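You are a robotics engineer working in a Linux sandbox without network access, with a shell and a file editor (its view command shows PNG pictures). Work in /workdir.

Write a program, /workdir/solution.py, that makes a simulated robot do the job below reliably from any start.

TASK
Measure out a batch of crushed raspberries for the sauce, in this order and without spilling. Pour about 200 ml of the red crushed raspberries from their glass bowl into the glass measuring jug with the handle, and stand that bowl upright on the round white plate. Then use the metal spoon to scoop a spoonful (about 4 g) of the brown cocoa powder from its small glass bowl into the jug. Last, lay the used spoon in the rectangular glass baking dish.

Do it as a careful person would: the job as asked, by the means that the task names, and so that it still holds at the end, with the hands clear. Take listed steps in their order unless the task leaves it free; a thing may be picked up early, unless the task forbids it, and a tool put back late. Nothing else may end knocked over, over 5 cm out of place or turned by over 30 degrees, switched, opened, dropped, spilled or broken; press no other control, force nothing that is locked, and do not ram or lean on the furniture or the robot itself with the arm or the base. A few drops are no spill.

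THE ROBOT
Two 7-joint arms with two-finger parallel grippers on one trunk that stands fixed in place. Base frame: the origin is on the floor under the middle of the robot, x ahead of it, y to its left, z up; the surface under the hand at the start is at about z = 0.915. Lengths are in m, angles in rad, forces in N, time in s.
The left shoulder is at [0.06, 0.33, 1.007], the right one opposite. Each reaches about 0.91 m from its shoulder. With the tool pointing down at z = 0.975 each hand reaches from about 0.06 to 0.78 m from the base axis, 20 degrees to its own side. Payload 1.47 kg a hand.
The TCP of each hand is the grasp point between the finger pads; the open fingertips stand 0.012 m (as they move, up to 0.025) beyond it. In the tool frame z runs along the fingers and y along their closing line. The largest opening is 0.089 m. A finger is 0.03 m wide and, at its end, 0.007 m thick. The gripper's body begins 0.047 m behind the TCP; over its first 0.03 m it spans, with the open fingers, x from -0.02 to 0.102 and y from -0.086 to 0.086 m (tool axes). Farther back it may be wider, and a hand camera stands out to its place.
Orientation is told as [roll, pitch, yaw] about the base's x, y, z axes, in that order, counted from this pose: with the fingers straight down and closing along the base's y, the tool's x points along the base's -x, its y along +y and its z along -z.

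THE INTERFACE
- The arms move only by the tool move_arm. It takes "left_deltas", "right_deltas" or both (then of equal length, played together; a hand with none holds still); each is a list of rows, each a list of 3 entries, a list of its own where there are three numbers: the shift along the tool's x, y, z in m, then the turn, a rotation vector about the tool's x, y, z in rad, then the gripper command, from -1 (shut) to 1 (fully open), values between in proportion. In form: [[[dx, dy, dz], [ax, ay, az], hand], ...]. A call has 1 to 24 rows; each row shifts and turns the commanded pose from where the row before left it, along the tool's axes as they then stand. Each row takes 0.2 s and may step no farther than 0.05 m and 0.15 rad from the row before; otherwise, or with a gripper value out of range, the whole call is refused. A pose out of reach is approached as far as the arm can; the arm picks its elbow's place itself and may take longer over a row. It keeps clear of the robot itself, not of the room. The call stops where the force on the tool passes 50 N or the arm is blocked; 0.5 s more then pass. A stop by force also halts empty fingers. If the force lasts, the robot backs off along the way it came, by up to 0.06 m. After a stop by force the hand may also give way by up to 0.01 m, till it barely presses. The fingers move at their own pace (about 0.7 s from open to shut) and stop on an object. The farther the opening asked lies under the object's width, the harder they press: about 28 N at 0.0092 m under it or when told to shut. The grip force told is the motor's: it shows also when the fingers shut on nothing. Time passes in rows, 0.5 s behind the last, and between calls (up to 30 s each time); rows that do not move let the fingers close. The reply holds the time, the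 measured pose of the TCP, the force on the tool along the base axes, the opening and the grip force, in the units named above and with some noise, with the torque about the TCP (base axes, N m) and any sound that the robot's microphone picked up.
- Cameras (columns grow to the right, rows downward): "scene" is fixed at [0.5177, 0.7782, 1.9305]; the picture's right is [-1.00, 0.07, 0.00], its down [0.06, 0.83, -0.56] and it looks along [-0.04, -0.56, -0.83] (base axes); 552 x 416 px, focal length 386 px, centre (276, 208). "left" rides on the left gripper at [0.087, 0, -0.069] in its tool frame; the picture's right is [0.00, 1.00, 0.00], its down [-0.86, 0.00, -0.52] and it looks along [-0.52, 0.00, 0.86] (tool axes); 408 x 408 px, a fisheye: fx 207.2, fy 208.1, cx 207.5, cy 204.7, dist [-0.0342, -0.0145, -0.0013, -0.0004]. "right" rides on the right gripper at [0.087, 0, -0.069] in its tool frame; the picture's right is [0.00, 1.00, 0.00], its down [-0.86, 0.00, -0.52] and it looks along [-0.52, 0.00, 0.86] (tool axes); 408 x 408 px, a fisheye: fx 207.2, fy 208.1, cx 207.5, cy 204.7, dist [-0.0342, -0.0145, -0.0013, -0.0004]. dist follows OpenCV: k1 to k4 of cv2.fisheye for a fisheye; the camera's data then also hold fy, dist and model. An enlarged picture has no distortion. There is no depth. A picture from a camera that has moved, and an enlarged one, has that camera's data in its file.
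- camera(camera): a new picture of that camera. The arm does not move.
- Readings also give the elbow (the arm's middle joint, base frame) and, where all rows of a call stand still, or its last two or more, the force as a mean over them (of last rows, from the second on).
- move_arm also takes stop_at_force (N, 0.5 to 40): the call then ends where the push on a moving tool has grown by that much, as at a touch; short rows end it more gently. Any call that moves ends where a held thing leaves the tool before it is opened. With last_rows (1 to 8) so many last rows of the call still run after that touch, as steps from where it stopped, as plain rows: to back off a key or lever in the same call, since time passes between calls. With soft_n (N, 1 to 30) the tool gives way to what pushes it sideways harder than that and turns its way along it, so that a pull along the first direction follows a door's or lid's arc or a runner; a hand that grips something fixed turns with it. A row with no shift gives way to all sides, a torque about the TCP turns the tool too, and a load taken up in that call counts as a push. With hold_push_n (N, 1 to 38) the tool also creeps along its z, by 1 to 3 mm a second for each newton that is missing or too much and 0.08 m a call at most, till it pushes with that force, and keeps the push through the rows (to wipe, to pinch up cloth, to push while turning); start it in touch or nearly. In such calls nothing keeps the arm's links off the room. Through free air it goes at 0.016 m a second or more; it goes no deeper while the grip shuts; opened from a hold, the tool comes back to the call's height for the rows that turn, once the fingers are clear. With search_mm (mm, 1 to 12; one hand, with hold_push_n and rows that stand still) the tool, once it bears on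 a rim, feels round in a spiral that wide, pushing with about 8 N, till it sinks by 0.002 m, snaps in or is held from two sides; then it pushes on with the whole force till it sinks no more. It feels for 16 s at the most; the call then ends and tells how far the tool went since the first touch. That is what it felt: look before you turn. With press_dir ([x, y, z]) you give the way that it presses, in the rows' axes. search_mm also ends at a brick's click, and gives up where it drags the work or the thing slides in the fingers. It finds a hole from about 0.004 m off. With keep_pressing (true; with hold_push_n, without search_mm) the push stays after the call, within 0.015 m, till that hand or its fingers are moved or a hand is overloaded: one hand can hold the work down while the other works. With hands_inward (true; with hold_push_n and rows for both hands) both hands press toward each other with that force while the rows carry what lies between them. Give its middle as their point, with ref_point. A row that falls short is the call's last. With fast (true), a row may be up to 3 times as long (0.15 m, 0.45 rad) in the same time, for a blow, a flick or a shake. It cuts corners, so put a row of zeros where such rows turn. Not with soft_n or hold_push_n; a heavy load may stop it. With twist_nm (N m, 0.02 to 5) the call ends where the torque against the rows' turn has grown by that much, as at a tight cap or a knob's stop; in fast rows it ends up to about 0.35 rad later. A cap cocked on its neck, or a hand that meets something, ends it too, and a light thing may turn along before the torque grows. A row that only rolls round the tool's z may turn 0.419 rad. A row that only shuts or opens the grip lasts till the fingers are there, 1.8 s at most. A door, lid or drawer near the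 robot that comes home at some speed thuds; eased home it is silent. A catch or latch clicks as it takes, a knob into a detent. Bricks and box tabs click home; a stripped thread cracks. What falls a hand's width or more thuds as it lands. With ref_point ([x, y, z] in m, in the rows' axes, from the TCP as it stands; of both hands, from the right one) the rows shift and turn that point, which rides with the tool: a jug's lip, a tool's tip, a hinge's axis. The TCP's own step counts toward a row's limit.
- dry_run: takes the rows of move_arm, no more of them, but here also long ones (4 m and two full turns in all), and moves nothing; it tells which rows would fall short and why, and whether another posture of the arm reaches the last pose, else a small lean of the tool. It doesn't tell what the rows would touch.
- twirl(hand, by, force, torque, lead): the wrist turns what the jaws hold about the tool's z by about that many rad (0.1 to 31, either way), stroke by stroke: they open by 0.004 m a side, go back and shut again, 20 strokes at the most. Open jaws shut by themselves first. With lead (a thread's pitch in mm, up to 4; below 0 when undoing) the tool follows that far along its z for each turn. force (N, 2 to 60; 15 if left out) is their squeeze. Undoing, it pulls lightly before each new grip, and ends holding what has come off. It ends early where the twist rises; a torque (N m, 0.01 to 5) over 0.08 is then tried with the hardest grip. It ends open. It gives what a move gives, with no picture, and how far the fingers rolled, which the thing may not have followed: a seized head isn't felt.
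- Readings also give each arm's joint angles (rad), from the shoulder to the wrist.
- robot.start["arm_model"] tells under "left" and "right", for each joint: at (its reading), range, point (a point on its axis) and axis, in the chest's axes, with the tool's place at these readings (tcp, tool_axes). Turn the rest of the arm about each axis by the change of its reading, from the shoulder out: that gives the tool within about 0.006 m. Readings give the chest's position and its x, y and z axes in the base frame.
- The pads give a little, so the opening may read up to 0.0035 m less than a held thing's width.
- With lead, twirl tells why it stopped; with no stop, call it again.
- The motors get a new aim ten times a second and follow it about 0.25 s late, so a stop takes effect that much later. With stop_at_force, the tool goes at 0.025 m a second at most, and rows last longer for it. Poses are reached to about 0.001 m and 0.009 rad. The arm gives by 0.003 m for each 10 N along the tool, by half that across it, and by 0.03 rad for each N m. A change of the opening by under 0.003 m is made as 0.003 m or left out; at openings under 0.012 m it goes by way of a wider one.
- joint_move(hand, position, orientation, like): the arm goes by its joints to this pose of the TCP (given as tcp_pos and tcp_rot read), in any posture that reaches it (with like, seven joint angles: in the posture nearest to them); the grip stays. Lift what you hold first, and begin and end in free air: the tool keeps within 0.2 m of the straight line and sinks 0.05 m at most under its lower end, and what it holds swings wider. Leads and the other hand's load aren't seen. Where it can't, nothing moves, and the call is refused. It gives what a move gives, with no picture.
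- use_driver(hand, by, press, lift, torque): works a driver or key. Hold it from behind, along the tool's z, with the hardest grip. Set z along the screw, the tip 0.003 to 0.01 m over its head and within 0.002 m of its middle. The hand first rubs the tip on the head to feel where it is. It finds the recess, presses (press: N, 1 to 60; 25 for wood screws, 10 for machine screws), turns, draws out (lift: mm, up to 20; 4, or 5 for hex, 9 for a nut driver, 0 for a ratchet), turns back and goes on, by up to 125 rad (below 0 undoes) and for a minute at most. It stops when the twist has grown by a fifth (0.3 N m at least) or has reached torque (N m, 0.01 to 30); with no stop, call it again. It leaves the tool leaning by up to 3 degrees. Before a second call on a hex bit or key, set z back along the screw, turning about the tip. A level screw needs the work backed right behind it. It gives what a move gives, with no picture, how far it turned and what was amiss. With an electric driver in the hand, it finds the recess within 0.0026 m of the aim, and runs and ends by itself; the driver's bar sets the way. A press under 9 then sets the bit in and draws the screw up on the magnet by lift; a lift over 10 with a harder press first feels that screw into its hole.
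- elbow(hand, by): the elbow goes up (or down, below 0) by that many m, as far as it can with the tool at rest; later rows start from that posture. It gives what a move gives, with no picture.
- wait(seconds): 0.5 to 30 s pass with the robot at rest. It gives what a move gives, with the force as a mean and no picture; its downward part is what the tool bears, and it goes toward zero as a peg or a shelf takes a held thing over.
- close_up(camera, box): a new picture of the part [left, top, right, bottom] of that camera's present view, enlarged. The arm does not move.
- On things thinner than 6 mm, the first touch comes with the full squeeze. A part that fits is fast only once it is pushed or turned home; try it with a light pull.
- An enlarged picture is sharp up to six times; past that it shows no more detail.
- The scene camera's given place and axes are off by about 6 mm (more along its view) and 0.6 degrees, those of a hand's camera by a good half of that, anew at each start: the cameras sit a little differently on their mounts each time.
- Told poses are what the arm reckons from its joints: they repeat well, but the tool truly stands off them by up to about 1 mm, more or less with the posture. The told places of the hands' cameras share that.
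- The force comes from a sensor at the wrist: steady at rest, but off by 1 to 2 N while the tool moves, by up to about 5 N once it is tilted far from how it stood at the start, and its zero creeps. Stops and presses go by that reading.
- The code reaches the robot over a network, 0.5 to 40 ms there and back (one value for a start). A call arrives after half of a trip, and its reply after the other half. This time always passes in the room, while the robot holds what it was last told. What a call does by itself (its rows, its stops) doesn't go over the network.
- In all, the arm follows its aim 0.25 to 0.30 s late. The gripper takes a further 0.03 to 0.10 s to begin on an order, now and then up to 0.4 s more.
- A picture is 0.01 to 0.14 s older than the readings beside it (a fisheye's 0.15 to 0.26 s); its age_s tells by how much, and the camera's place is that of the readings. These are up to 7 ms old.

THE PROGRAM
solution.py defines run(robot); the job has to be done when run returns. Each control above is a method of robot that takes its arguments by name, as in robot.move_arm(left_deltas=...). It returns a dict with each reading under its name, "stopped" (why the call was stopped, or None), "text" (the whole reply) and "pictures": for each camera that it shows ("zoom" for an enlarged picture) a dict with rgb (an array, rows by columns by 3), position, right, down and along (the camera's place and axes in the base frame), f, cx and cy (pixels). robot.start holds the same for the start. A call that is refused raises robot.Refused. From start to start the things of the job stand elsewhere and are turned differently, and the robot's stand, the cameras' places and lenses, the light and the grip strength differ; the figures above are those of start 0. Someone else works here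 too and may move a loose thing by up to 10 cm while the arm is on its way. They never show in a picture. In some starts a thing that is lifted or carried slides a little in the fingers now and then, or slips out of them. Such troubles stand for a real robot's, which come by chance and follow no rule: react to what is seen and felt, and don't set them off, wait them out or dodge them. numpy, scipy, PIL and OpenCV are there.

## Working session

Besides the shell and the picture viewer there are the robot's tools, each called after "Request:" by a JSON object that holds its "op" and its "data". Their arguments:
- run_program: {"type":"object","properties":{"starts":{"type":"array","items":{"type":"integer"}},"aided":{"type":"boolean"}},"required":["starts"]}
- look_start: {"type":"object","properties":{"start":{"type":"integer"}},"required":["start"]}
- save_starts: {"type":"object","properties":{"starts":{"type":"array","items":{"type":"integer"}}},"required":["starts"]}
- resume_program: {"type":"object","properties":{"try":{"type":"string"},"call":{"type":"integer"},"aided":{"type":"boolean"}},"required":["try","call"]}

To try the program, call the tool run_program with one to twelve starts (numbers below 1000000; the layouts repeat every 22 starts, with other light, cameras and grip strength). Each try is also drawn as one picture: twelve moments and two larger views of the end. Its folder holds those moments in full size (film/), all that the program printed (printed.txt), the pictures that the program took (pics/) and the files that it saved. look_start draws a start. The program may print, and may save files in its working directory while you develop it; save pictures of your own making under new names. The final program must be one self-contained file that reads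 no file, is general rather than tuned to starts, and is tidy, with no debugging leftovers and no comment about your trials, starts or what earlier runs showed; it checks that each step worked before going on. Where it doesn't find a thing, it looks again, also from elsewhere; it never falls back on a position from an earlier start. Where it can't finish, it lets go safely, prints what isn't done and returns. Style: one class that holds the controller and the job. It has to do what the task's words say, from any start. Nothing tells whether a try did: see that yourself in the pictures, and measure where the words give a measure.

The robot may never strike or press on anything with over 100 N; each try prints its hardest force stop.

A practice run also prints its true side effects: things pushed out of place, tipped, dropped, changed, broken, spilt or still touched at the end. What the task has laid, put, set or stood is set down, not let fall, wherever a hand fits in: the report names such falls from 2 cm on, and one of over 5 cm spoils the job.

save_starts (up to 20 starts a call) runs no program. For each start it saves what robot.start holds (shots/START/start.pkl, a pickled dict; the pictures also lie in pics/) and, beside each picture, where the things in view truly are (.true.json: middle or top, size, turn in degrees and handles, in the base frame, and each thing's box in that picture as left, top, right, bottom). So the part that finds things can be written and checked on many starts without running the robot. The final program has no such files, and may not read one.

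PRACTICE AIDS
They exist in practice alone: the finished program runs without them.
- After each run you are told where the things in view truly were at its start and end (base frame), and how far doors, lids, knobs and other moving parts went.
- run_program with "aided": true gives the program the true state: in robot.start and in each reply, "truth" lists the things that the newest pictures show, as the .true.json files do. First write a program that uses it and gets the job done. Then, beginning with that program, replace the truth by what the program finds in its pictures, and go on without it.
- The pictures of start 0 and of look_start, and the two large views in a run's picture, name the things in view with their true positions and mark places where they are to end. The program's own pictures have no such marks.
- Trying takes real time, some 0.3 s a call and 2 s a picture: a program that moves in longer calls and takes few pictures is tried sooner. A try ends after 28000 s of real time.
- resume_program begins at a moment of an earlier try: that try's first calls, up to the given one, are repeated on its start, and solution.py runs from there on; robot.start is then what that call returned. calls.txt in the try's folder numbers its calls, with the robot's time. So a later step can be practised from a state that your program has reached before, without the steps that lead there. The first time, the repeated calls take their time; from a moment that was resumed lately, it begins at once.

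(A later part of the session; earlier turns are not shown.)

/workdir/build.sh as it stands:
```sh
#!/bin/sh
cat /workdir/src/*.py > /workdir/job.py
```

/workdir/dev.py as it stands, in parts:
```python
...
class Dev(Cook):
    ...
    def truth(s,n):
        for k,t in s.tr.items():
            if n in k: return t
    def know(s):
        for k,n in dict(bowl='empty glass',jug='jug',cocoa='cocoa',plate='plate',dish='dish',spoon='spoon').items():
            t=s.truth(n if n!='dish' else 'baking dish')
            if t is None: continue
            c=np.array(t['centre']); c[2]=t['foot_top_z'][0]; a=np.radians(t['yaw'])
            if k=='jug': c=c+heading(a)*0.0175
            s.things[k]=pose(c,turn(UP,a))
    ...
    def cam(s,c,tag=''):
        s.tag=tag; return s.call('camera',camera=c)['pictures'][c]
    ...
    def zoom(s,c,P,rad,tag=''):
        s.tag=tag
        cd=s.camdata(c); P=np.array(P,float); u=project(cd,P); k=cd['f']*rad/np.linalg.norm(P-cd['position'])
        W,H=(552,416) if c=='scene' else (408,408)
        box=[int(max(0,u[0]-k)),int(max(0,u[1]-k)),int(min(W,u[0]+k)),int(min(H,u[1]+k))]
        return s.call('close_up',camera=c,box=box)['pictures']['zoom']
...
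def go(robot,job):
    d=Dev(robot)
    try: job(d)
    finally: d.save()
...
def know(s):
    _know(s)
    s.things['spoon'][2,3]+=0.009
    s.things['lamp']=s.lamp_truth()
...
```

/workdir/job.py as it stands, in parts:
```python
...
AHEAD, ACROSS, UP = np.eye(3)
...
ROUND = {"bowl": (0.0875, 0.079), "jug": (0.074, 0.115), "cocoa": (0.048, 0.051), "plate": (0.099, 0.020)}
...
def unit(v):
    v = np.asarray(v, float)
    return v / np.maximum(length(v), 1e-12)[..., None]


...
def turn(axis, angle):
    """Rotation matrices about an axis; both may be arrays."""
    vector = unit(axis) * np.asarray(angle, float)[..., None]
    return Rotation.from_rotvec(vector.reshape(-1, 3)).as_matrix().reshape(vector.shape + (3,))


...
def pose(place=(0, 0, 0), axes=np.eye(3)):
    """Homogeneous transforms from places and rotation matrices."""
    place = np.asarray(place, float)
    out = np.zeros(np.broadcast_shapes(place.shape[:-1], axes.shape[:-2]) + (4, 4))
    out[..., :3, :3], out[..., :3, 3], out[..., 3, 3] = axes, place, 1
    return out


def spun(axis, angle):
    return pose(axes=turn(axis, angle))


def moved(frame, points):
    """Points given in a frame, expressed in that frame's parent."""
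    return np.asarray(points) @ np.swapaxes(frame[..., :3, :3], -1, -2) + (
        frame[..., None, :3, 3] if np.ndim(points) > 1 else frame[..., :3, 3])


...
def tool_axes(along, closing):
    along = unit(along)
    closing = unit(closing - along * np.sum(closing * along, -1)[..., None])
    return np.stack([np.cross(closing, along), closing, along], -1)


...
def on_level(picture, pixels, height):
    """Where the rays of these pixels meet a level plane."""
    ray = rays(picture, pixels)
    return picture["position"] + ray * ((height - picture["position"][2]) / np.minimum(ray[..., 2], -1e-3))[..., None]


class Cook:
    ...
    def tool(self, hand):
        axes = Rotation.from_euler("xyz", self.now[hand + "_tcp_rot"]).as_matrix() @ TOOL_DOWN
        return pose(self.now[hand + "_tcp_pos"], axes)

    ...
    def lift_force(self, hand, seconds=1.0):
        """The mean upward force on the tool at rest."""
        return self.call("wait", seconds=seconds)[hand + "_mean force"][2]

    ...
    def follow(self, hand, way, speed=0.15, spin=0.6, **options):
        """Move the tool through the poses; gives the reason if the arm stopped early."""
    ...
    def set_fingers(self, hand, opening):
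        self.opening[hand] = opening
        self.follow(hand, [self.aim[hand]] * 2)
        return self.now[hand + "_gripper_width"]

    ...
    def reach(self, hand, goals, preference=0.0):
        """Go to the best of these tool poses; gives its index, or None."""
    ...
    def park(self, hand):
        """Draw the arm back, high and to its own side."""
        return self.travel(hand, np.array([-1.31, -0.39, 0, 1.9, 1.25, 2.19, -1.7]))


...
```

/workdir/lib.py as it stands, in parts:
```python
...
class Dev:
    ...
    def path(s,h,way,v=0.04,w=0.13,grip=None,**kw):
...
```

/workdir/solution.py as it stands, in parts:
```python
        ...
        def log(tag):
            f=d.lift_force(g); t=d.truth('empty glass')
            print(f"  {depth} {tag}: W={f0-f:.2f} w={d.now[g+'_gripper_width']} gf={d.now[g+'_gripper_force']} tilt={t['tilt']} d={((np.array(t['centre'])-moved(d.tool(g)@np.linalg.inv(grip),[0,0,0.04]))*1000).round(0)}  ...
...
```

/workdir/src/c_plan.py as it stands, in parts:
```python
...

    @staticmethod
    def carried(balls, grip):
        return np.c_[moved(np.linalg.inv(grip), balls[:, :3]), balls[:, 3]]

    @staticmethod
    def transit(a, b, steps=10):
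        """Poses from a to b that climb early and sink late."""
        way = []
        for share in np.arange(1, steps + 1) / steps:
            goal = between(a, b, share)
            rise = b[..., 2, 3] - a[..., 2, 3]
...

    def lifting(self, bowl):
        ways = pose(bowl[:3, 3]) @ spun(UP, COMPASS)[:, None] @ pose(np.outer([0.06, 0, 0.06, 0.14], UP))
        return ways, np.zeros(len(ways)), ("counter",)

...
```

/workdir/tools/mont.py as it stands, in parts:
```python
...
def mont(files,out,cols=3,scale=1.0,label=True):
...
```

Request:
{"op": "run_program", "data": {"starts": [110,111,113,114,115,116,118,119], "aided": true}}

```text
start 110: the program ran to its end; ended at 68 s after 38 calls; force stops 0; side effects: none; picture: runs/019_start110/film.png
truly, at the start (base frame, m): empty glass bowl middle [0.483, 0.183, 0.955], turned 89.0 degrees; glass measuring jug middle [0.384, -0.058, 0.972], turned 85.0 degrees; side plate middle [0.758, 0.149, 0.925], turned 93.0 degrees; spoon middle [0.477, -0.284, 0.924], turned -81.0 degrees; small bowl of cocoa middle [0.631, -0.032, 0.94], turned -6.0 degrees; glass baking dish middle [0.478, 0.482, 0.941], turned -5.0 degrees
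truly, at the end (base frame, m): empty glass bowl middle [0.487, 0.184, 0.955], turned 91.0 degrees; glass measuring jug middle [0.384, -0.058, 0.972], turned 85.0 degrees; side plate middle [0.758, 0.149, 0.925], turned 93.0 degrees; spoon middle [0.477, -0.284, 0.924], turned -81.0 degrees; small bowl of cocoa middle [0.631, -0.032, 0.94], turned -6.0 degrees; glass baking dish middle [0.478, 0.482, 0.941], turned -5.0 degrees; baking drawer middle [0.544, 0.375, 0.778], slid to 0.0 (shut 0.0, open 0.39)
truly, parts that move: baking drawer slides from 0 (shut) to 390 (open) mm: 0 at the start, 0 to 0 on the way, 0 at the end
  0.0 shut: W=-1.10 w=0.0074 gf=20.8 tilt=0 d=[ 1.  0. -1.] T=0.14
  0.0 lift: W=7.71 w=0.0121 gf=20.7 tilt=12 d=[  5.   5. -19.] T=0.56
  0.0 wait: W=7.44 w=0.0121 gf=21.0 tilt=12 d=[  5.   5. -19.] T=0.59
  0.0 moved: W=6.64 w=0.0117 gf=20.9 tilt=11 d=[  5.   5. -18.] T=0.51
   STOP move_arm stopped in row 8 (left hand): the force on the tool changed by as much as was asked; the commanded pose now lies on the row's line
  0.008 shut: W=-0.24 w=0.0074 gf=20.7 tilt=0 d=[1. 1. 1.] T=0.15
  0.008 lift: W=8.47 w=0.0082 gf=21.0 tilt=2 d=[ 2.  1. -2.] T=0.64
  0.008 wait: W=8.41 w=0.0082 gf=20.8 tilt=2 d=[ 2.  1. -2.] T=0.64
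  0.008 moved: W=8.46 w=0.0082 gf=21.1 tilt=3 d=[ 2.  0. -6.] T=0.64
   STOP move_arm stopped in row 8 (left hand): the force on the tool changed by as much as was asked; the commanded pose now lies on the row's line

start 111: the program ran to its end; ended at 68 s after 38 calls; force stops 0; side effects: none; picture: runs/019_start111/film.png
truly, at the start (base frame, m): empty glass bowl middle [0.507, 0.059, 0.955], turned 4.0 degrees; glass measuring jug middle [0.468, -0.173, 0.972], turned -1.0 degrees; side plate middle [0.883, 0.161, 0.925], turned -174.0 degrees; spoon middle [0.644, -0.429, 0.924], turned 126.0 degrees; small bowl of cocoa middle [0.675, -0.16, 0.94], turned -51.0 degrees; glass baking dish middle [0.543, 0.387, 0.941], turned -73.0 degrees
truly, at the end (base frame, m): empty glass bowl middle [0.505, 0.065, 0.955], turned 1.0 degrees; glass measuring jug middle [0.468, -0.173, 0.972], turned -1.0 degrees; side plate middle [0.883, 0.161, 0.925], turned -174.0 degrees; spoon middle [0.644, -0.429, 0.924], turned 126.0 degrees; small bowl of cocoa middle [0.675, -0.16, 0.94], turned -51.0 degrees; glass baking dish middle [0.543, 0.387, 0.941], turned -73.0 degrees; baking drawer middle [0.594, 0.225, 0.778], slid to 0.0 (shut 0.0, open 0.39)
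truly, parts that move: baking drawer slides from 0 (shut) to 390 (open) mm: 0 at the start, 0 to 0 on the way, 0 at the end
  0.0 shut: W=-1.50 w=0.0072 gf=27.8 tilt=0 d=[-0.  2.  0.] T=0.16
  0.0 lift: W=7.77 w=0.0075 gf=27.7 tilt=2 d=[-0.  2. -2.] T=0.68
  0.0 wait: W=7.89 w=0.0075 gf=27.9 tilt=2 d=[-0.  2. -2.] T=0.68
  0.0 moved: W=7.80 w=0.0075 gf=27.6 tilt=1 d=[ 0.  2. -3.] T=0.66
   STOP move_arm stopped in row 8 (left hand): the force on the tool changed by as much as was asked; the commanded pose now lies on the row's line
  0.008 shut: W=-0.52 w=0.0068 gf=27.7 tilt=0 d=[-0.  1.  1.] T=0.29
  0.008 lift: W=7.82 w=0.0072 gf=28.1 tilt=2 d=[-1.  3. -3.] T=0.71
  0.008 wait: W=7.90 w=0.0072 gf=27.5 tilt=3 d=[-1.  3. -3.] T=0.68
  0.008 moved: W=8.15 w=0.0072 gf=28.4 tilt=2 d=[-1.  3. -2.] T=0.63
   STOP move_arm stopped in row 8 (left hand): the force on the tool changed by as much as was asked; the commanded pose now lies on the row's line

start 113: the program ran to its end; ended at 68 s after 38 calls; force stops 0; side effects: none; picture: runs/019_start113/film.png
truly, at the start (base frame, m): empty glass bowl middle [0.45, 0.15, 0.955], turned 90.0 degrees; glass measuring jug middle [0.43, -0.077, 0.972], turned 90.0 degrees; side plate middle [0.754, 0.044, 0.925], turned -91.0 degrees; spoon middle [0.389, -0.3, 0.924], turned 19.0 degrees; small bowl of cocoa middle [0.582, -0.139, 0.94], turned -165.0 degrees; glass baking dish middle [0.608, 0.399, 0.941], turned -174.0 degrees
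truly, at the end (base frame, m): empty glass bowl middle [0.455, 0.152, 0.955], turned 92.0 degrees; glass measuring jug middle [0.43, -0.077, 0.972], turned 90.0 degrees; side plate middle [0.754, 0.044, 0.925], turned -91.0 degrees; spoon middle [0.389, -0.3, 0.924], turned 19.0 degrees; small bowl of cocoa middle [0.582, -0.139, 0.94], turned -165.0 degrees; glass baking dish middle [0.608, 0.399, 0.941], turned -174.0 degrees
truly, parts that move: baking drawer slides from 0 (shut) to 390 (open) mm: 0 at the start, 0 to 0 on the way, 0 at the end
  0.0 shut: W=-0.72 w=0.0072 gf=28.1 tilt=0 d=[ 1. -0.  0.] T=0.16
  0.0 lift: W=8.24 w=0.0076 gf=28.0 tilt=2 d=[ 3.  1. -2.] T=0.71
  0.0 wait: W=8.19 w=0.0076 gf=28.1 tilt=2 d=[ 3.  1. -3.] T=0.68
  0.0 moved: W=8.07 w=0.0076 gf=28.0 tilt=2 d=[ 2.  0. -3.] T=0.71
   STOP move_arm stopped in row 8 (left hand): the force on the tool changed by as much as was asked; the commanded pose now lies on the row's line
  0.008 shut: W=-0.17 w=0.0072 gf=28.1 tilt=0 d=[2. 0. 2.] T=0.13
  0.008 lift: W=8.26 w=0.0072 gf=27.7 tilt=2 d=[ 3.  0. -2.] T=0.65
  0.008 wait: W=8.36 w=0.0072 gf=28.2 tilt=2 d=[ 3.  0. -2.] T=0.68
  0.008 moved: W=8.23 w=0.0076 gf=27.9 tilt=2 d=[ 3.  0. -2.] T=0.68
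   STOP move_arm stopped in row 8 (left hand): the force on the tool changed by as much as was asked; the commanded pose now lies on the row's line

start 114: the program ran to its end; ended at 68 s after 37 calls; force stops 0; side effects: none; picture: runs/019_start114/film.png
truly, at the start (base frame, m): empty glass bowl middle [0.458, 0.311, 0.955], turned -84.0 degrees; glass measuring jug middle [0.38, 0.073, 0.972], turned 90.0 degrees; side plate middle [0.757, 0.259, 0.925], turned -55.0 degrees; spoon middle [0.348, -0.242, 0.924], turned 165.0 degrees; small bowl of cocoa middle [0.55, 0.07, 0.94], turned -180.0 degrees; glass baking dish middle [0.45, 0.55, 0.941], turned -180.0 degrees; rechargeable work lamp middle [0.675, -0.263, 1.146], turned 90.0 degrees; dish cloth middle [0.723, -0.038, 0.918], its own corners [[0.834, -0.152, 0.92], [0.839, 0.066, 0.918], [0.619, 0.072, 0.918], [0.614, -0.146, 0.918]], 100% lying open
truly, at the end (base frame, m): empty glass bowl middle [0.462, 0.312, 0.955], turned -82.0 degrees; glass measuring jug middle [0.38, 0.073, 0.972], turned 90.0 degrees; side plate middle [0.757, 0.259, 0.925], turned -55.0 degrees; spoon middle [0.348, -0.242, 0.924], turned 165.0 degrees; small bowl of cocoa middle [0.55, 0.07, 0.94], turned -180.0 degrees; glass baking dish middle [0.45, 0.55, 0.941], turned -180.0 degrees; baking drawer middle [0.444, 0.475, 0.778], slid to 0.0 (shut 0.0, open 0.39)
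truly, parts that move: baking drawer slides from 0 (shut) to 390 (open) mm: 0 at the start, 0 to 0 on the way, 0 at the end
  0.0 shut: W=-0.12 w=0.0045 gf=26.4 tilt=0 d=[ 2. -0.  0.] T=0.10
  0.0 lift: W=8.30 w=0.0048 gf=26.7 tilt=1 d=[ 3. -0. -2.] T=0.70
  0.0 wait: W=8.21 w=0.0048 gf=26.6 tilt=1 d=[ 3. -0. -2.] T=0.65
  0.0 moved: W=8.00 w=0.0048 gf=27.2 tilt=1 d=[ 4. -0. -2.] T=0.69
   STOP move_arm stopped in row 8 (left hand): the force on the tool changed by as much as was asked; the commanded pose now lies on the row's line
  0.008 shut: W=-0.29 w=0.0045 gf=25.9 tilt=0 d=[1. 0. 1.] T=0.17
  0.008 lift: W=8.23 w=0.0045 gf=26.5 tilt=1 d=[ 1.  0. -1.] T=0.64
  0.008 wait: W=8.23 w=0.0045 gf=26.8 tilt=1 d=[ 1.  0. -1.] T=0.66
  0.008 moved: W=8.19 w=0.0045 gf=26.8 tilt=1 d=[ 2.  1. -1.] T=0.72
   STOP move_arm stopped in row 8 (left hand): the force on the tool changed by as much as was asked; the commanded pose now lies on the row's line

start 115: the program ran to its end; ended at 68 s after 38 calls; force stops 0; side effects: none; picture: runs/019_start115/film.png
truly, at the start (base frame, m): empty glass bowl middle [0.45, 0.019, 0.955], turned 7.0 degrees; glass measuring jug middle [0.534, -0.229, 0.972], turned -10.0 degrees; side plate middle [0.856, -0.019, 0.925], turned 54.0 degrees; spoon middle [0.441, -0.442, 0.924], turned -125.0 degrees; small bowl of cocoa middle [0.647, -0.392, 0.94], turned 10.0 degrees; glass baking dish middle [0.54, 0.294, 0.941], turned -2.0 degrees
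truly, at the end (base frame, m): empty glass bowl middle [0.451, 0.021, 0.955], turned 6.0 degrees; glass measuring jug middle [0.534, -0.229, 0.972], turned -10.0 degrees; side plate middle [0.856, -0.019, 0.925], turned 54.0 degrees; spoon middle [0.441, -0.442, 0.924], turned -125.0 degrees; small bowl of cocoa middle [0.647, -0.392, 0.94], turned 10.0 degrees; glass baking dish middle [0.54, 0.294, 0.941], turned -2.0 degrees; baking drawer middle [0.544, 0.175, 0.778], slid to 0.0 (shut 0.0, open 0.39)
truly, parts that move: baking drawer slides from 0 (shut) to 390 (open) mm: 0 at the start, 0 to 0 on the way, 0 at the end
  0.0 shut: W=-1.03 w=0.0077 gf=26.3 tilt=0 d=[0. 1. 0.] T=0.06
  0.0 lift: W=8.13 w=0.0079 gf=26.1 tilt=1 d=[ 0.  2. -2.] T=0.66
  0.0 wait: W=8.10 w=0.0079 gf=26.1 tilt=1 d=[ 0.  2. -2.] T=0.65
  0.0 moved: W=7.95 w=0.0079 gf=26.0 tilt=1 d=[-0.  1. -2.] T=0.62
   STOP move_arm stopped in row 8 (left hand): the force on the tool changed by as much as was asked; the commanded pose now lies on the row's line
  0.008 shut: W=-1.61 w=0.0077 gf=26.0 tilt=0 d=[0. 1. 1.] T=0.10
  0.008 lift: W=7.81 w=0.0079 gf=25.9 tilt=2 d=[-0.  0. -7.] T=0.64
  0.008 wait: W=7.76 w=0.0079 gf=26.0 tilt=2 d=[-1.  0. -7.] T=0.66
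  0.008 moved: W=7.66 w=0.0079 gf=25.8 tilt=1 d=[-0.  0. -7.] T=0.63
   STOP move_arm stopped in row 8 (left hand): the force on the tool changed by as much as was asked; the commanded pose now lies on the row's line

start 116: the program ran to its end; ended at 70 s after 38 calls; force stops 0; side effects: none; picture: runs/019_start116/film.png
truly, at the start (base frame, m): empty glass bowl middle [0.55, 0.05, 0.955], turned 90.0 degrees; glass measuring jug middle [0.53, -0.177, 0.972], turned 90.0 degrees; side plate middle [0.885, -0.006, 0.925], turned -6.0 degrees; spoon middle [0.531, -0.486, 0.924], turned 176.0 degrees; small bowl of cocoa middle [0.701, -0.149, 0.94], turned -2.0 degrees; glass baking dish middle [0.64, 0.285, 0.941], turned -179.0 degrees
truly, at the end (base frame, m): empty glass bowl middle [0.556, 0.051, 0.955], turned 92.0 degrees; glass measuring jug middle [0.53, -0.177, 0.972], turned 90.0 degrees; side plate middle [0.885, -0.006, 0.925], turned -6.0 degrees; spoon middle [0.531, -0.486, 0.924], turned 176.0 degrees; small bowl of cocoa middle [0.701, -0.149, 0.94], turned -2.0 degrees; glass baking dish middle [0.64, 0.285, 0.941], turned -179.0 degrees; baking drawer middle [0.594, 0.225, 0.778], slid to 0.0 (shut 0.0, open 0.39)
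truly, parts that move: baking drawer slides from 0 (shut) to 390 (open) mm: 0 at the start, 0 to 0 on the way, 0 at the end
  0.0 shut: W=-0.60 w=0.0071 gf=27.5 tilt=0 d=[2. 0. 1.] T=0.26
  0.0 lift: W=8.28 w=0.0076 gf=27.5 tilt=1 d=[ 2.  1. -2.] T=0.51
  0.0 wait: W=8.45 w=0.0076 gf=27.8 tilt=1 d=[ 2.  1. -2.] T=0.50
  0.0 moved: W=8.13 w=0.0076 gf=28.2 tilt=1 d=[ 2.  1. -2.] T=0.55
   STOP move_arm stopped in row 8 (left hand): the force on the tool changed by as much as was asked; the commanded pose now lies on the row's line
  0.008 shut: W=0.13 w=0.0071 gf=28.1 tilt=0 d=[2. 0. 1.] T=0.13
  0.008 lift: W=8.55 w=0.0071 gf=28.1 tilt=2 d=[ 3.  0. -2.] T=0.51
  0.008 wait: W=8.57 w=0.0071 gf=27.7 tilt=2 d=[ 3.  0. -2.] T=0.52
  0.008 moved: W=8.53 w=0.0071 gf=28.1 tilt=2 d=[ 3.  0. -2.] T=0.52
   STOP move_arm stopped in row 8 (left hand): the force on the tool changed by as much as was asked; the commanded pose now lies on the row's line

start 118: the program ran to its end; ended at 69 s after 38 calls; force stops 0; side effects: none; picture: runs/019_start118/film.png
truly, at the start (base frame, m): empty glass bowl middle [0.55, 0.05, 0.955], turned 90.0 degrees; glass measuring jug middle [0.463, -0.261, 0.972], turned -120.0 degrees; side plate middle [0.806, 0.001, 0.925], turned 91.0 degrees; spoon middle [0.628, -0.439, 0.924], turned -89.0 degrees; small bowl of cocoa middle [0.685, -0.254, 0.94], turned -82.0 degrees; glass baking dish middle [0.491, 0.365, 0.941], turned 88.0 degrees
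truly, at the end (base frame, m): empty glass bowl middle [0.555, 0.051, 0.955], turned 92.0 degrees; glass measuring jug middle [0.463, -0.261, 0.972], turned -120.0 degrees; side plate middle [0.806, 0.001, 0.925], turned 91.0 degrees; spoon middle [0.628, -0.439, 0.924], turned -89.0 degrees; small bowl of cocoa middle [0.685, -0.254, 0.94], turned -82.0 degrees; glass baking dish middle [0.491, 0.365, 0.941], turned 88.0 degrees
truly, parts that move: baking drawer slides from 0 (shut) to 390 (open) mm: 0 at the start, 0 to 0 on the way, 0 at the end
  0.0 shut: W=-0.81 w=0.0071 gf=22.8 tilt=0 d=[ 1. -0. -1.] T=0.21
  0.0 lift: W=8.37 w=0.0107 gf=22.9 tilt=10 d=[  5.   5. -16.] T=0.55
  0.0 wait: W=8.36 w=0.0107 gf=23.4 tilt=10 d=[  5.   5. -16.] T=0.53
  0.0 moved: W=7.39 w=0.0111 gf=22.6 tilt=11 d=[  5.   5. -18.] T=0.45
   STOP move_arm stopped in row 8 (left hand): the force on the tool changed by as much as was asked; the commanded pose now lies on the row's line
  0.008 shut: W=-0.99 w=0.0067 gf=22.7 tilt=0 d=[1. 0. 1.] T=0.14
  0.008 lift: W=8.27 w=0.0071 gf=23.3 tilt=2 d=[ 2.  0. -2.] T=0.65
  0.008 wait: W=8.22 w=0.0071 gf=23.1 tilt=2 d=[ 2.  0. -2.] T=0.62
  0.008 moved: W=8.19 w=0.0071 gf=22.4 tilt=2 d=[ 3. -1. -2.] T=0.58
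   STOP move_arm stopped in row 8 (left hand): the force on the tool changed by as much as was asked; the commanded pose now lies on the row's line

start 119: the program ran to its end; ended at 69 s after 38 calls; force stops 0; side effects: none; picture: runs/019_start119/film.png
truly, at the start (base frame, m): empty glass bowl middle [0.55, 0.05, 0.955], turned 90.0 degrees; glass measuring jug middle [0.509, -0.163, 0.972], turned -15.0 degrees; side plate middle [0.841, 0.04, 0.925], turned 71.0 degrees; spoon middle [0.576, -0.549, 0.924], turned 26.0 degrees; small bowl of cocoa middle [0.7, -0.18, 0.94], turned 180.0 degrees; glass baking dish middle [0.6, 0.3, 0.941], turned 180.0 degrees
truly, at the end (base frame, m): empty glass bowl middle [0.555, 0.051, 0.955], turned 92.0 degrees; glass measuring jug middle [0.509, -0.163, 0.972], turned -15.0 degrees; side plate middle [0.841, 0.04, 0.925], turned 71.0 degrees; spoon middle [0.576, -0.549, 0.924], turned 26.0 degrees; small bowl of cocoa middle [0.7, -0.18, 0.94], turned 180.0 degrees; glass baking dish middle [0.6, 0.3, 0.941], turned 180.0 degrees; baking drawer middle [0.594, 0.225, 0.778], slid to 0.0 (shut 0.0, open 0.39)
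truly, parts that move: baking drawer slides from 0 (shut) to 390 (open) mm: 0 at the start, 0 to 0 on the way, 0 at the end
  0.0 shut: W=-0.10 w=0.0073 gf=28.0 tilt=0 d=[ 1.  0. -1.] T=0.14
  0.0 lift: W=8.19 w=0.0075 gf=28.2 tilt=2 d=[ 3. -0. -3.] T=0.67
  0.0 wait: W=8.24 w=0.0075 gf=27.6 tilt=2 d=[ 3. -0. -3.] T=0.69
  0.0 moved: W=8.12 w=0.0075 gf=27.6 tilt=2 d=[ 2. -0. -3.] T=0.69
   STOP move_arm stopped in row 8 (left hand): the force on the tool changed by as much as was asked; the commanded pose now lies on the row's line
  0.008 shut: W=-0.85 w=0.0073 gf=28.1 tilt=0 d=[1. 0. 1.] T=0.17
  0.008 lift: W=8.33 w=0.0073 gf=28.1 tilt=2 d=[ 3. -0. -1.] T=0.71
  0.008 wait: W=8.34 w=0.0073 gf=28.4 tilt=2 d=[ 3. -0. -2.] T=0.72
  0.008 moved: W=8.28 w=0.0073 gf=27.8 tilt=2 d=[ 3. -0. -2.] T=0.70
   STOP move_arm stopped in row 8 (left hand): the force on the tool changed by as much as was asked; the commanded pose now lies on the row's line
```

```bash
cd /workdir; cat > tools/t8.py <<'EOF'
import sys; sys.path.insert(0,'/workdir')
from dev import *
import glob
from tools.mont import mont
ims=[]
for f in sorted(glob.glob('runs/015_start*/log.pkl')):
    L=pickle.load(open(f,'rb')); o=f.split('/')[1]
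    for name,test in (('bowl',lambda r,g,b:(r>1.25*g)&(r>1.15*b)&(g<1.25*b)),('cocoa',lambda r,g,b:(r>1.25*g)&(g>1.3*b))):
        ls=[l for l in L if l['tag']==name]
        t=[v for k,v in ls[0]['truth'].items() if ('empty glass' if name=='bowl' else 'cocoa') in k][0]; C=np.array(t['centre'])
        # level at which the coloured discs of the two hand cameras and the rim centre agree
        for l in ls[:1]:
            p=l['pic']; im=cv2.GaussianBlur(p['rgb'].astype(np.float32),(0,0),1); m=test(*im.transpose(2,0,1))
            m=ndimage.binary_opening(m,iterations=2); lab,k=ndimage.label(m); i=1+np.argmax(ndimage.sum(m,lab,range(1,k+1)))
            v,u=np.nonzero(ndimage.binary_fill_holes(lab==i)); P=on_level(p,np.c_[u,v],0.955 if name=='bowl' else 0.943)[:,:2]
            s=np.cross(unit(np.r_[(C-p['position'])[:2],0]),UP)[:2]; w=P@s
            o+=f' {name} width {np.percentile(w,99.9)-np.percentile(w,0.1):.4f}'
            ims.append(p['rgb'][60:360,120:430,::-1])
    print(o)
mont(ims,'view/a.png',6,1.0)
EOF
python3 tools/t8.py
```

```text
015_start110 bowl width 0.1416 cocoa width 0.0785
015_start111 bowl width 0.1524 cocoa width 0.0799
015_start112 bowl width 0.1535 cocoa width 0.0825
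015_start113 bowl width 0.1432 cocoa width 0.0817
015_start114 bowl width 0.1409 cocoa width 0.0801
015_start115 bowl width 0.1513 cocoa width 0.0805
015_start116 bowl width 0.1455 cocoa width 0.0828
015_start117 bowl width 0.1441 cocoa width 0.0832
015_start118 bowl width 0.1578 cocoa width 0.0818
015_start119 bowl width 0.1512 cocoa width 0.0785
015_start120 bowl width 0.1417 cocoa width 0.0822
```

View /workdir/view/a.png

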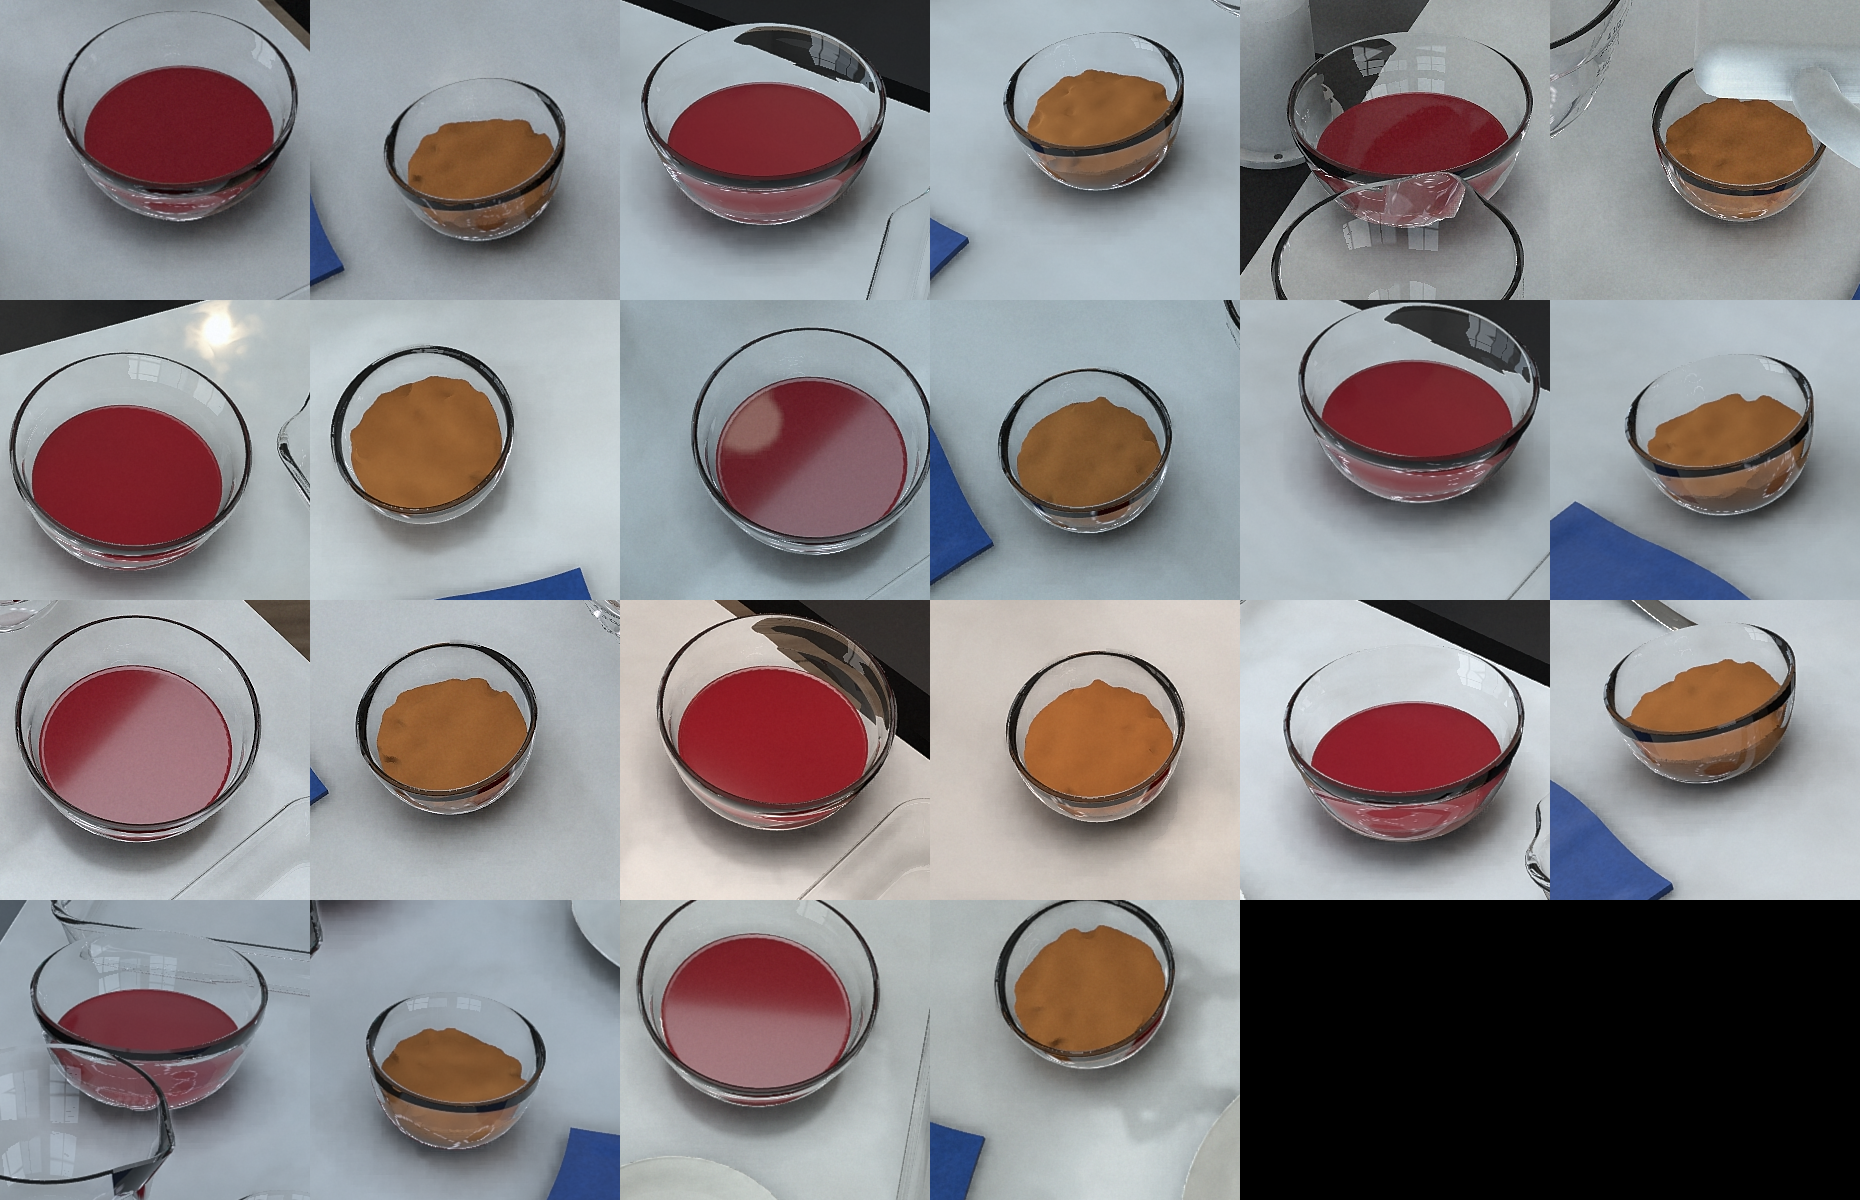

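```bash
cd /workdir; python3 - <<'EOF'
s=open('src/c_plan.py').read()
old=s[s.index("    @staticmethod\n    def bowl_grip"):s.index("    def lifting")]
new='''    @staticmethod
    def bowl_grip(lean, side, depth=0.039):
        """A pinch on the wall, leaning round the closing line, with the fingertips that far under the rim."""
        radius, height = ROUND["bowl"]
        wall, lean = turn(ACROSS, np.radians(17)), np.radians(lean)
        axes = wall @ tool_axes(-UP, side * AHEAD) @ turn(ACROSS, lean)
        inside = depth - 0.025 * np.cos(lean) - 0.015 * np.sin(lean)
        return pose([radius - 0.001, 0, height] - inside * wall @ UP, axes)

'''
open('src/c_plan.py','w').write(s.replace(old,new))
EOF
./build.sh; cat > solution.py <<'EOF'
import sys; sys.path.insert(0,'/workdir')
from dev import *
def run(robot): go(robot,job)
def job(d):
    d.know()
    g='left'; d.park('right')
    for k,(lean,depth) in enumerate([(0,0.040),(0,0.044),(0,0.033),(30,0.040),(30,0.036),(45,0.040),(45,0.036),(0,0.040)]):
        d.know()
        C=d.things['bowl'][:3,3].copy()
        grip=d.bowl_grip(lean,-1,depth)
        az=np.radians(60)
        B=pose(C)@spun(UP,az); d.set_fingers(g,0.03)
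        if k==0: d.reach(g,pose(UP*0.06)@B@grip)
        out=lambda s: B@pose(turn(ACROSS,0.29)@UP*s)@grip
        d.follow(g,[out(0.06),out(0.025)],speed=0.06); f0=d.lift_force(g)
        d.follow(g,[B@grip],speed=0.04); d.set_fingers(g,0)
        def log(tag):
            f=d.lift_force(g,0.5); t=d.truth('empty glass')
            print(f"  {lean} {depth} {tag}: t={d.now['clock']} W={f0-f:.2f} w={d.now[g+'_gripper_width']} gf={d.now[g+'_gripper_force']} tilt={t['tilt']} d={((np.array(t['centre'])-moved(d.tool(g)@np.linalg.inv(grip),[0,0,0.04]))*1000).round(0)}")
        log('shut')
        r=d.follow(g,[pose(UP*0.025)@B@grip],speed=0.04); log('lift')
        d.zoom(g,C+UP*0.07,0.09,'held'); d.cam(g)
        for i in range(1 if k<7 else 14):
            d.follow(g,[pose(UP*0.025+[0.03,0.01,0])@B@grip,pose(UP*0.025)@B@grip]*2,speed=0.06); log('moved')
        d.follow(g,[pose(-UP*0.006)@B@grip],speed=0.02,stop_at_force=7); d.set_fingers(g,0.03); d.follow(g,[out(0.06)])
    d.cam(g)
EOF
```

```text
(no output)
```

Request:
{"op": "run_program", "data": {"starts": [110,115], "aided": true}}

```text
start 110: the program ran to its end; ended at 215 s after 152 calls; force stops 0; side effects: none; picture: runs/020_start110/film.png
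truly, at the start (base frame, m): empty glass bowl middle [0.483, 0.183, 0.955], turned 89.0 degrees; glass measuring jug middle [0.384, -0.058, 0.972], turned 85.0 degrees; side plate middle [0.758, 0.149, 0.925], turned 93.0 degrees; spoon middle [0.477, -0.284, 0.924], turned -81.0 degrees; small bowl of cocoa middle [0.631, -0.032, 0.94], turned -6.0 degrees; glass baking dish middle [0.478, 0.482, 0.941], turned -5.0 degrees
truly, at the end (base frame, m): empty glass bowl middle [0.489, 0.173, 0.955], turned 98.0 degrees; glass measuring jug middle [0.384, -0.058, 0.972], turned 85.0 degrees; side plate middle [0.758, 0.149, 0.925], turned 93.0 degrees; spoon middle [0.477, -0.284, 0.924], turned -81.0 degrees; small bowl of cocoa middle [0.631, -0.032, 0.94], turned -6.0 degrees; glass baking dish middle [0.478, 0.482, 0.941], turned -5.0 degrees
truly, parts that move: baking drawer slides from 0 (shut) to 390 (open) mm: 0 at the start, 0 to 0 on the way, 0 at the end; bowl drawer slides from 0 (shut) to 390 (open) mm: 0 at the start, 0 to 0 on the way, 0 at the end
opped in row 8 (left hand): the force on the tool changed by as much as was asked; the commanded pose now lies on the row's line
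  30 0.036 shut: t=93.2 W=0.01 w=0.009 gf=20.9 tilt=0 d=[ 1. -1.  1.]
  30 0.036 lift: t=95.6 W=8.21 w=0.0109 gf=20.8 tilt=5 d=[ 1.  2. -7.]
  30 0.036 moved: t=99.6 W=8.10 w=0.0109 gf=21.3 tilt=5 d=[ 0.  1. -8.]
   STOP move_arm stopped in row 8 (left hand): the force on the tool changed by as much as was asked; the commanded pose now lies on the row's line
  45 0.04 shut: t=112.0 W=-0.05 w=0.009 gf=21.1 tilt=0 d=[ 1. -1.  2.]
  45 0.04 lift: t=114.6 W=8.36 w=0.0109 gf=21.2 tilt=8 d=[ 2.  2. -9.]
  45 0.04 moved: t=118.7 W=8.08 w=0.0109 gf=21.3 tilt=7 d=[ 2.  2. -9.]
   STOP move_arm stopped in row 8 (left hand): the force on the tool changed by as much as was asked; the commanded pose now lies on the row's line
  45 0.036 shut: t=130.7 W=-0.17 w=0.0082 gf=20.9 tilt=0 d=[ 1. -0.  2.]
  45 0.036 lift: t=133.2 W=8.44 w=0.0097 gf=21.3 tilt=7 d=[ 2.  3. -8.]
  45 0.036 moved: t=137.3 W=8.37 w=0.0097 gf=21.1 tilt=6 d=[ 1.  3. -8.]
   STOP move_arm stopped in row 8 (left hand): the force on the tool changed by as much as was asked; the commanded pose now lies on the row's line
  0 0.04 shut: t=150.9 W=0.03 w=0.0062 gf=20.7 tilt=0 d=[ 0. -1.  2.]
  0 0.04 lift: t=153.4 W=8.44 w=0.0062 gf=21.3 tilt=1 d=[ 2. -2.  0.]
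  0 0.04 moved: t=157.5 W=8.16 w=0.0062 gf=20.9 tilt=1 d=[ 2. -2.  0.]
  0 0.04 moved: t=161.4 W=8.18 w=0.0062 gf=20.7 tilt=1 d=[ 2. -2. -1.]
  0 0.04 moved: t=166.2 W=8.39 w=0.0062 gf=21.7 tilt=1 d=[ 2. -2. -0.]
  0 0.04 moved: t=170.2 W=8.13 w=0.0062 gf=21.2 tilt=1 d=[ 3. -2.  0.]
  0 0.04 moved: t=174.2 W=8.12 w=0.0062 gf=21.0 tilt=1 d=[ 2. -3. -0.]
  0 0.04 moved: t=178.2 W=8.28 w=0.0062 gf=21.1 tilt=1 d=[ 3. -2. -0.]
  0 0.04 moved: t=182.2 W=8.17 w=0.0062 gf=20.5 tilt=1 d=[ 3. -3. -0.]
  0 0.04 moved: t=186.2 W=8.29 w=0.0062 gf=20.6 tilt=1 d=[ 2. -2. -0.]
  0 0.04 moved: t=190.2 W=8.11 w=0.0062 gf=20.8 tilt=1 d=[ 2. -2. -0.]
  0 0.04 moved: t=194.2 W=8.14 w=0.0062 gf=20.8 tilt=1 d=[ 2. -3. -0.]
  0 0.04 moved: t=198.2 W=8.14 w=0.0055 gf=21.0 tilt=1 d=[ 2. -3. -4.]
  0 0.04 moved: t=202.1 W=8.16 w=0.0055 gf=20.4 tilt=1 d=[ 2. -3. -4.]
  0 0.04 moved: t=206.1 W=8.25 w=0.0055 gf=19.9 tilt=1 d=[ 2. -3. -4.]
  0 0.04 moved: t=210.1 W=8.30 w=0.0055 gf=20.5 tilt=1 d=[ 2. -3. -3.]
   STOP move_arm stopped in row 8 (left hand): the force on the tool changed by as much as was asked; the commanded pose now lies on the row's line

start 115: the program ran to its end; ended at 217 s after 152 calls; force stops 0; side effects: none; picture: runs/020_start115/film.png
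truly, at the start (base frame, m): empty glass bowl middle [0.45, 0.019, 0.955], turned 7.0 degrees; glass measuring jug middle [0.534, -0.229, 0.972], turned -10.0 degrees; side plate middle [0.856, -0.019, 0.925], turned 54.0 degrees; spoon middle [0.441, -0.442, 0.924], turned -125.0 degrees; small bowl of cocoa middle [0.647, -0.392, 0.94], turned 10.0 degrees; glass baking dish middle [0.54, 0.294, 0.941], turned -2.0 degrees
truly, at the end (base frame, m): empty glass bowl middle [0.46, -0.002, 0.955], turned 18.0 degrees; glass measuring jug middle [0.534, -0.229, 0.972], turned -10.0 degrees; side plate middle [0.856, -0.019, 0.925], turned 54.0 degrees; spoon middle [0.441, -0.442, 0.924], turned -125.0 degrees; small bowl of cocoa middle [0.647, -0.392, 0.94], turned 10.0 degrees; glass baking dish middle [0.54, 0.294, 0.941], turned -2.0 degrees
truly, parts that move: baking drawer slides from 0 (shut) to 390 (open) mm: 0 at the start, 0 to 0 on the way, 0 at the end
(left hand): the force on the tool changed by as much as was asked; the commanded pose now lies on the row's line
  30 0.036 shut: t=94.1 W=0.28 w=0.0092 gf=25.5 tilt=0 d=[ 3. -2.  1.]
  30 0.036 lift: t=96.7 W=8.51 w=0.0117 gf=26.1 tilt=7 d=[  2.   2. -10.]
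  30 0.036 moved: t=100.8 W=7.65 w=0.0117 gf=26.3 tilt=10 d=[  3.   3. -17.]
   STOP move_arm stopped in row 8 (left hand): the force on the tool changed by as much as was asked; the commanded pose now lies on the row's line
  45 0.04 shut: t=113.0 W=0.51 w=0.0092 gf=25.8 tilt=1 d=[ 4. -2.  3.]
  45 0.04 lift: t=116.2 W=8.66 w=0.0097 gf=25.6 tilt=1 d=[ 4. -2.  2.]
  45 0.04 moved: t=120.2 W=8.65 w=0.0097 gf=25.4 tilt=1 d=[ 3. -2.  2.]
   STOP move_arm stopped in row 8 (left hand): the force on the tool changed by as much as was asked; the commanded pose now lies on the row's line
  45 0.036 shut: t=133.7 W=0.16 w=0.0092 gf=25.4 tilt=1 d=[ 3. -1.  2.]
  45 0.036 lift: t=136.0 W=7.13 w=0.0097 gf=26.1 tilt=6 d=[  5.  -2. -18.]
  45 0.036 moved: t=140.1 W=6.19 w=0.0097 gf=26.0 tilt=5 d=[  4.  -2. -20.]
   STOP move_arm stopped in row 5 (left hand): the force on the tool changed by as much as was asked; the commanded pose now lies on the row's line
  0 0.04 shut: t=152.3 W=-0.03 w=0.0073 gf=25.7 tilt=0 d=[ 2. -2.  2.]
  0 0.04 lift: t=154.9 W=8.34 w=0.0073 gf=26.1 tilt=0 d=[ 2. -2.  2.]
  0 0.04 moved: t=159.1 W=8.23 w=0.0073 gf=25.5 tilt=1 d=[ 2. -1.  2.]
  0 0.04 moved: t=163.2 W=8.08 w=0.0073 gf=25.9 tilt=1 d=[ 2. -2.  2.]
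  0 0.04 moved: t=167.4 W=8.42 w=0.0073 gf=25.5 tilt=1 d=[ 2. -2.  2.]
  0 0.04 moved: t=171.3 W=8.48 w=0.0073 gf=26.0 tilt=1 d=[ 2. -2.  2.]
  0 0.04 moved: t=175.5 W=8.47 w=0.0073 gf=26.3 tilt=1 d=[ 2. -1.  2.]
  0 0.04 moved: t=179.6 W=8.68 w=0.0073 gf=25.5 tilt=1 d=[ 2. -2.  2.]
  0 0.04 moved: t=183.7 W=8.19 w=0.0068 gf=26.1 tilt=1 d=[ 1. -2. -0.]
  0 0.04 moved: t=188.5 W=8.40 w=0.0068 gf=25.2 tilt=1 d=[ 1. -3. -1.]
  0 0.04 moved: t=192.4 W=8.32 w=0.0068 gf=26.2 tilt=1 d=[ 1. -3. -1.]
  0 0.04 moved: t=196.4 W=8.36 w=0.0068 gf=25.9 tilt=1 d=[ 1. -2. -1.]
  0 0.04 moved: t=200.4 W=8.26 w=0.0068 gf=25.6 tilt=1 d=[ 1. -2. -1.]
  0 0.04 moved: t=204.4 W=7.99 w=0.0068 gf=26.2 tilt=1 d=[ 1. -2. -1.]
  0 0.04 moved: t=208.3 W=8.09 w=0.0068 gf=26.4 tilt=1 d=[ 1. -3. -1.]
  0 0.04 moved: t=212.3 W=8.36 w=0.0059 gf=25.9 tilt=2 d=[ 2. -3. -3.]
   STOP move_arm stopped in row 8 (left hand): the force on the tool changed by as much as was asked; the commanded pose now lies on the row's line
```

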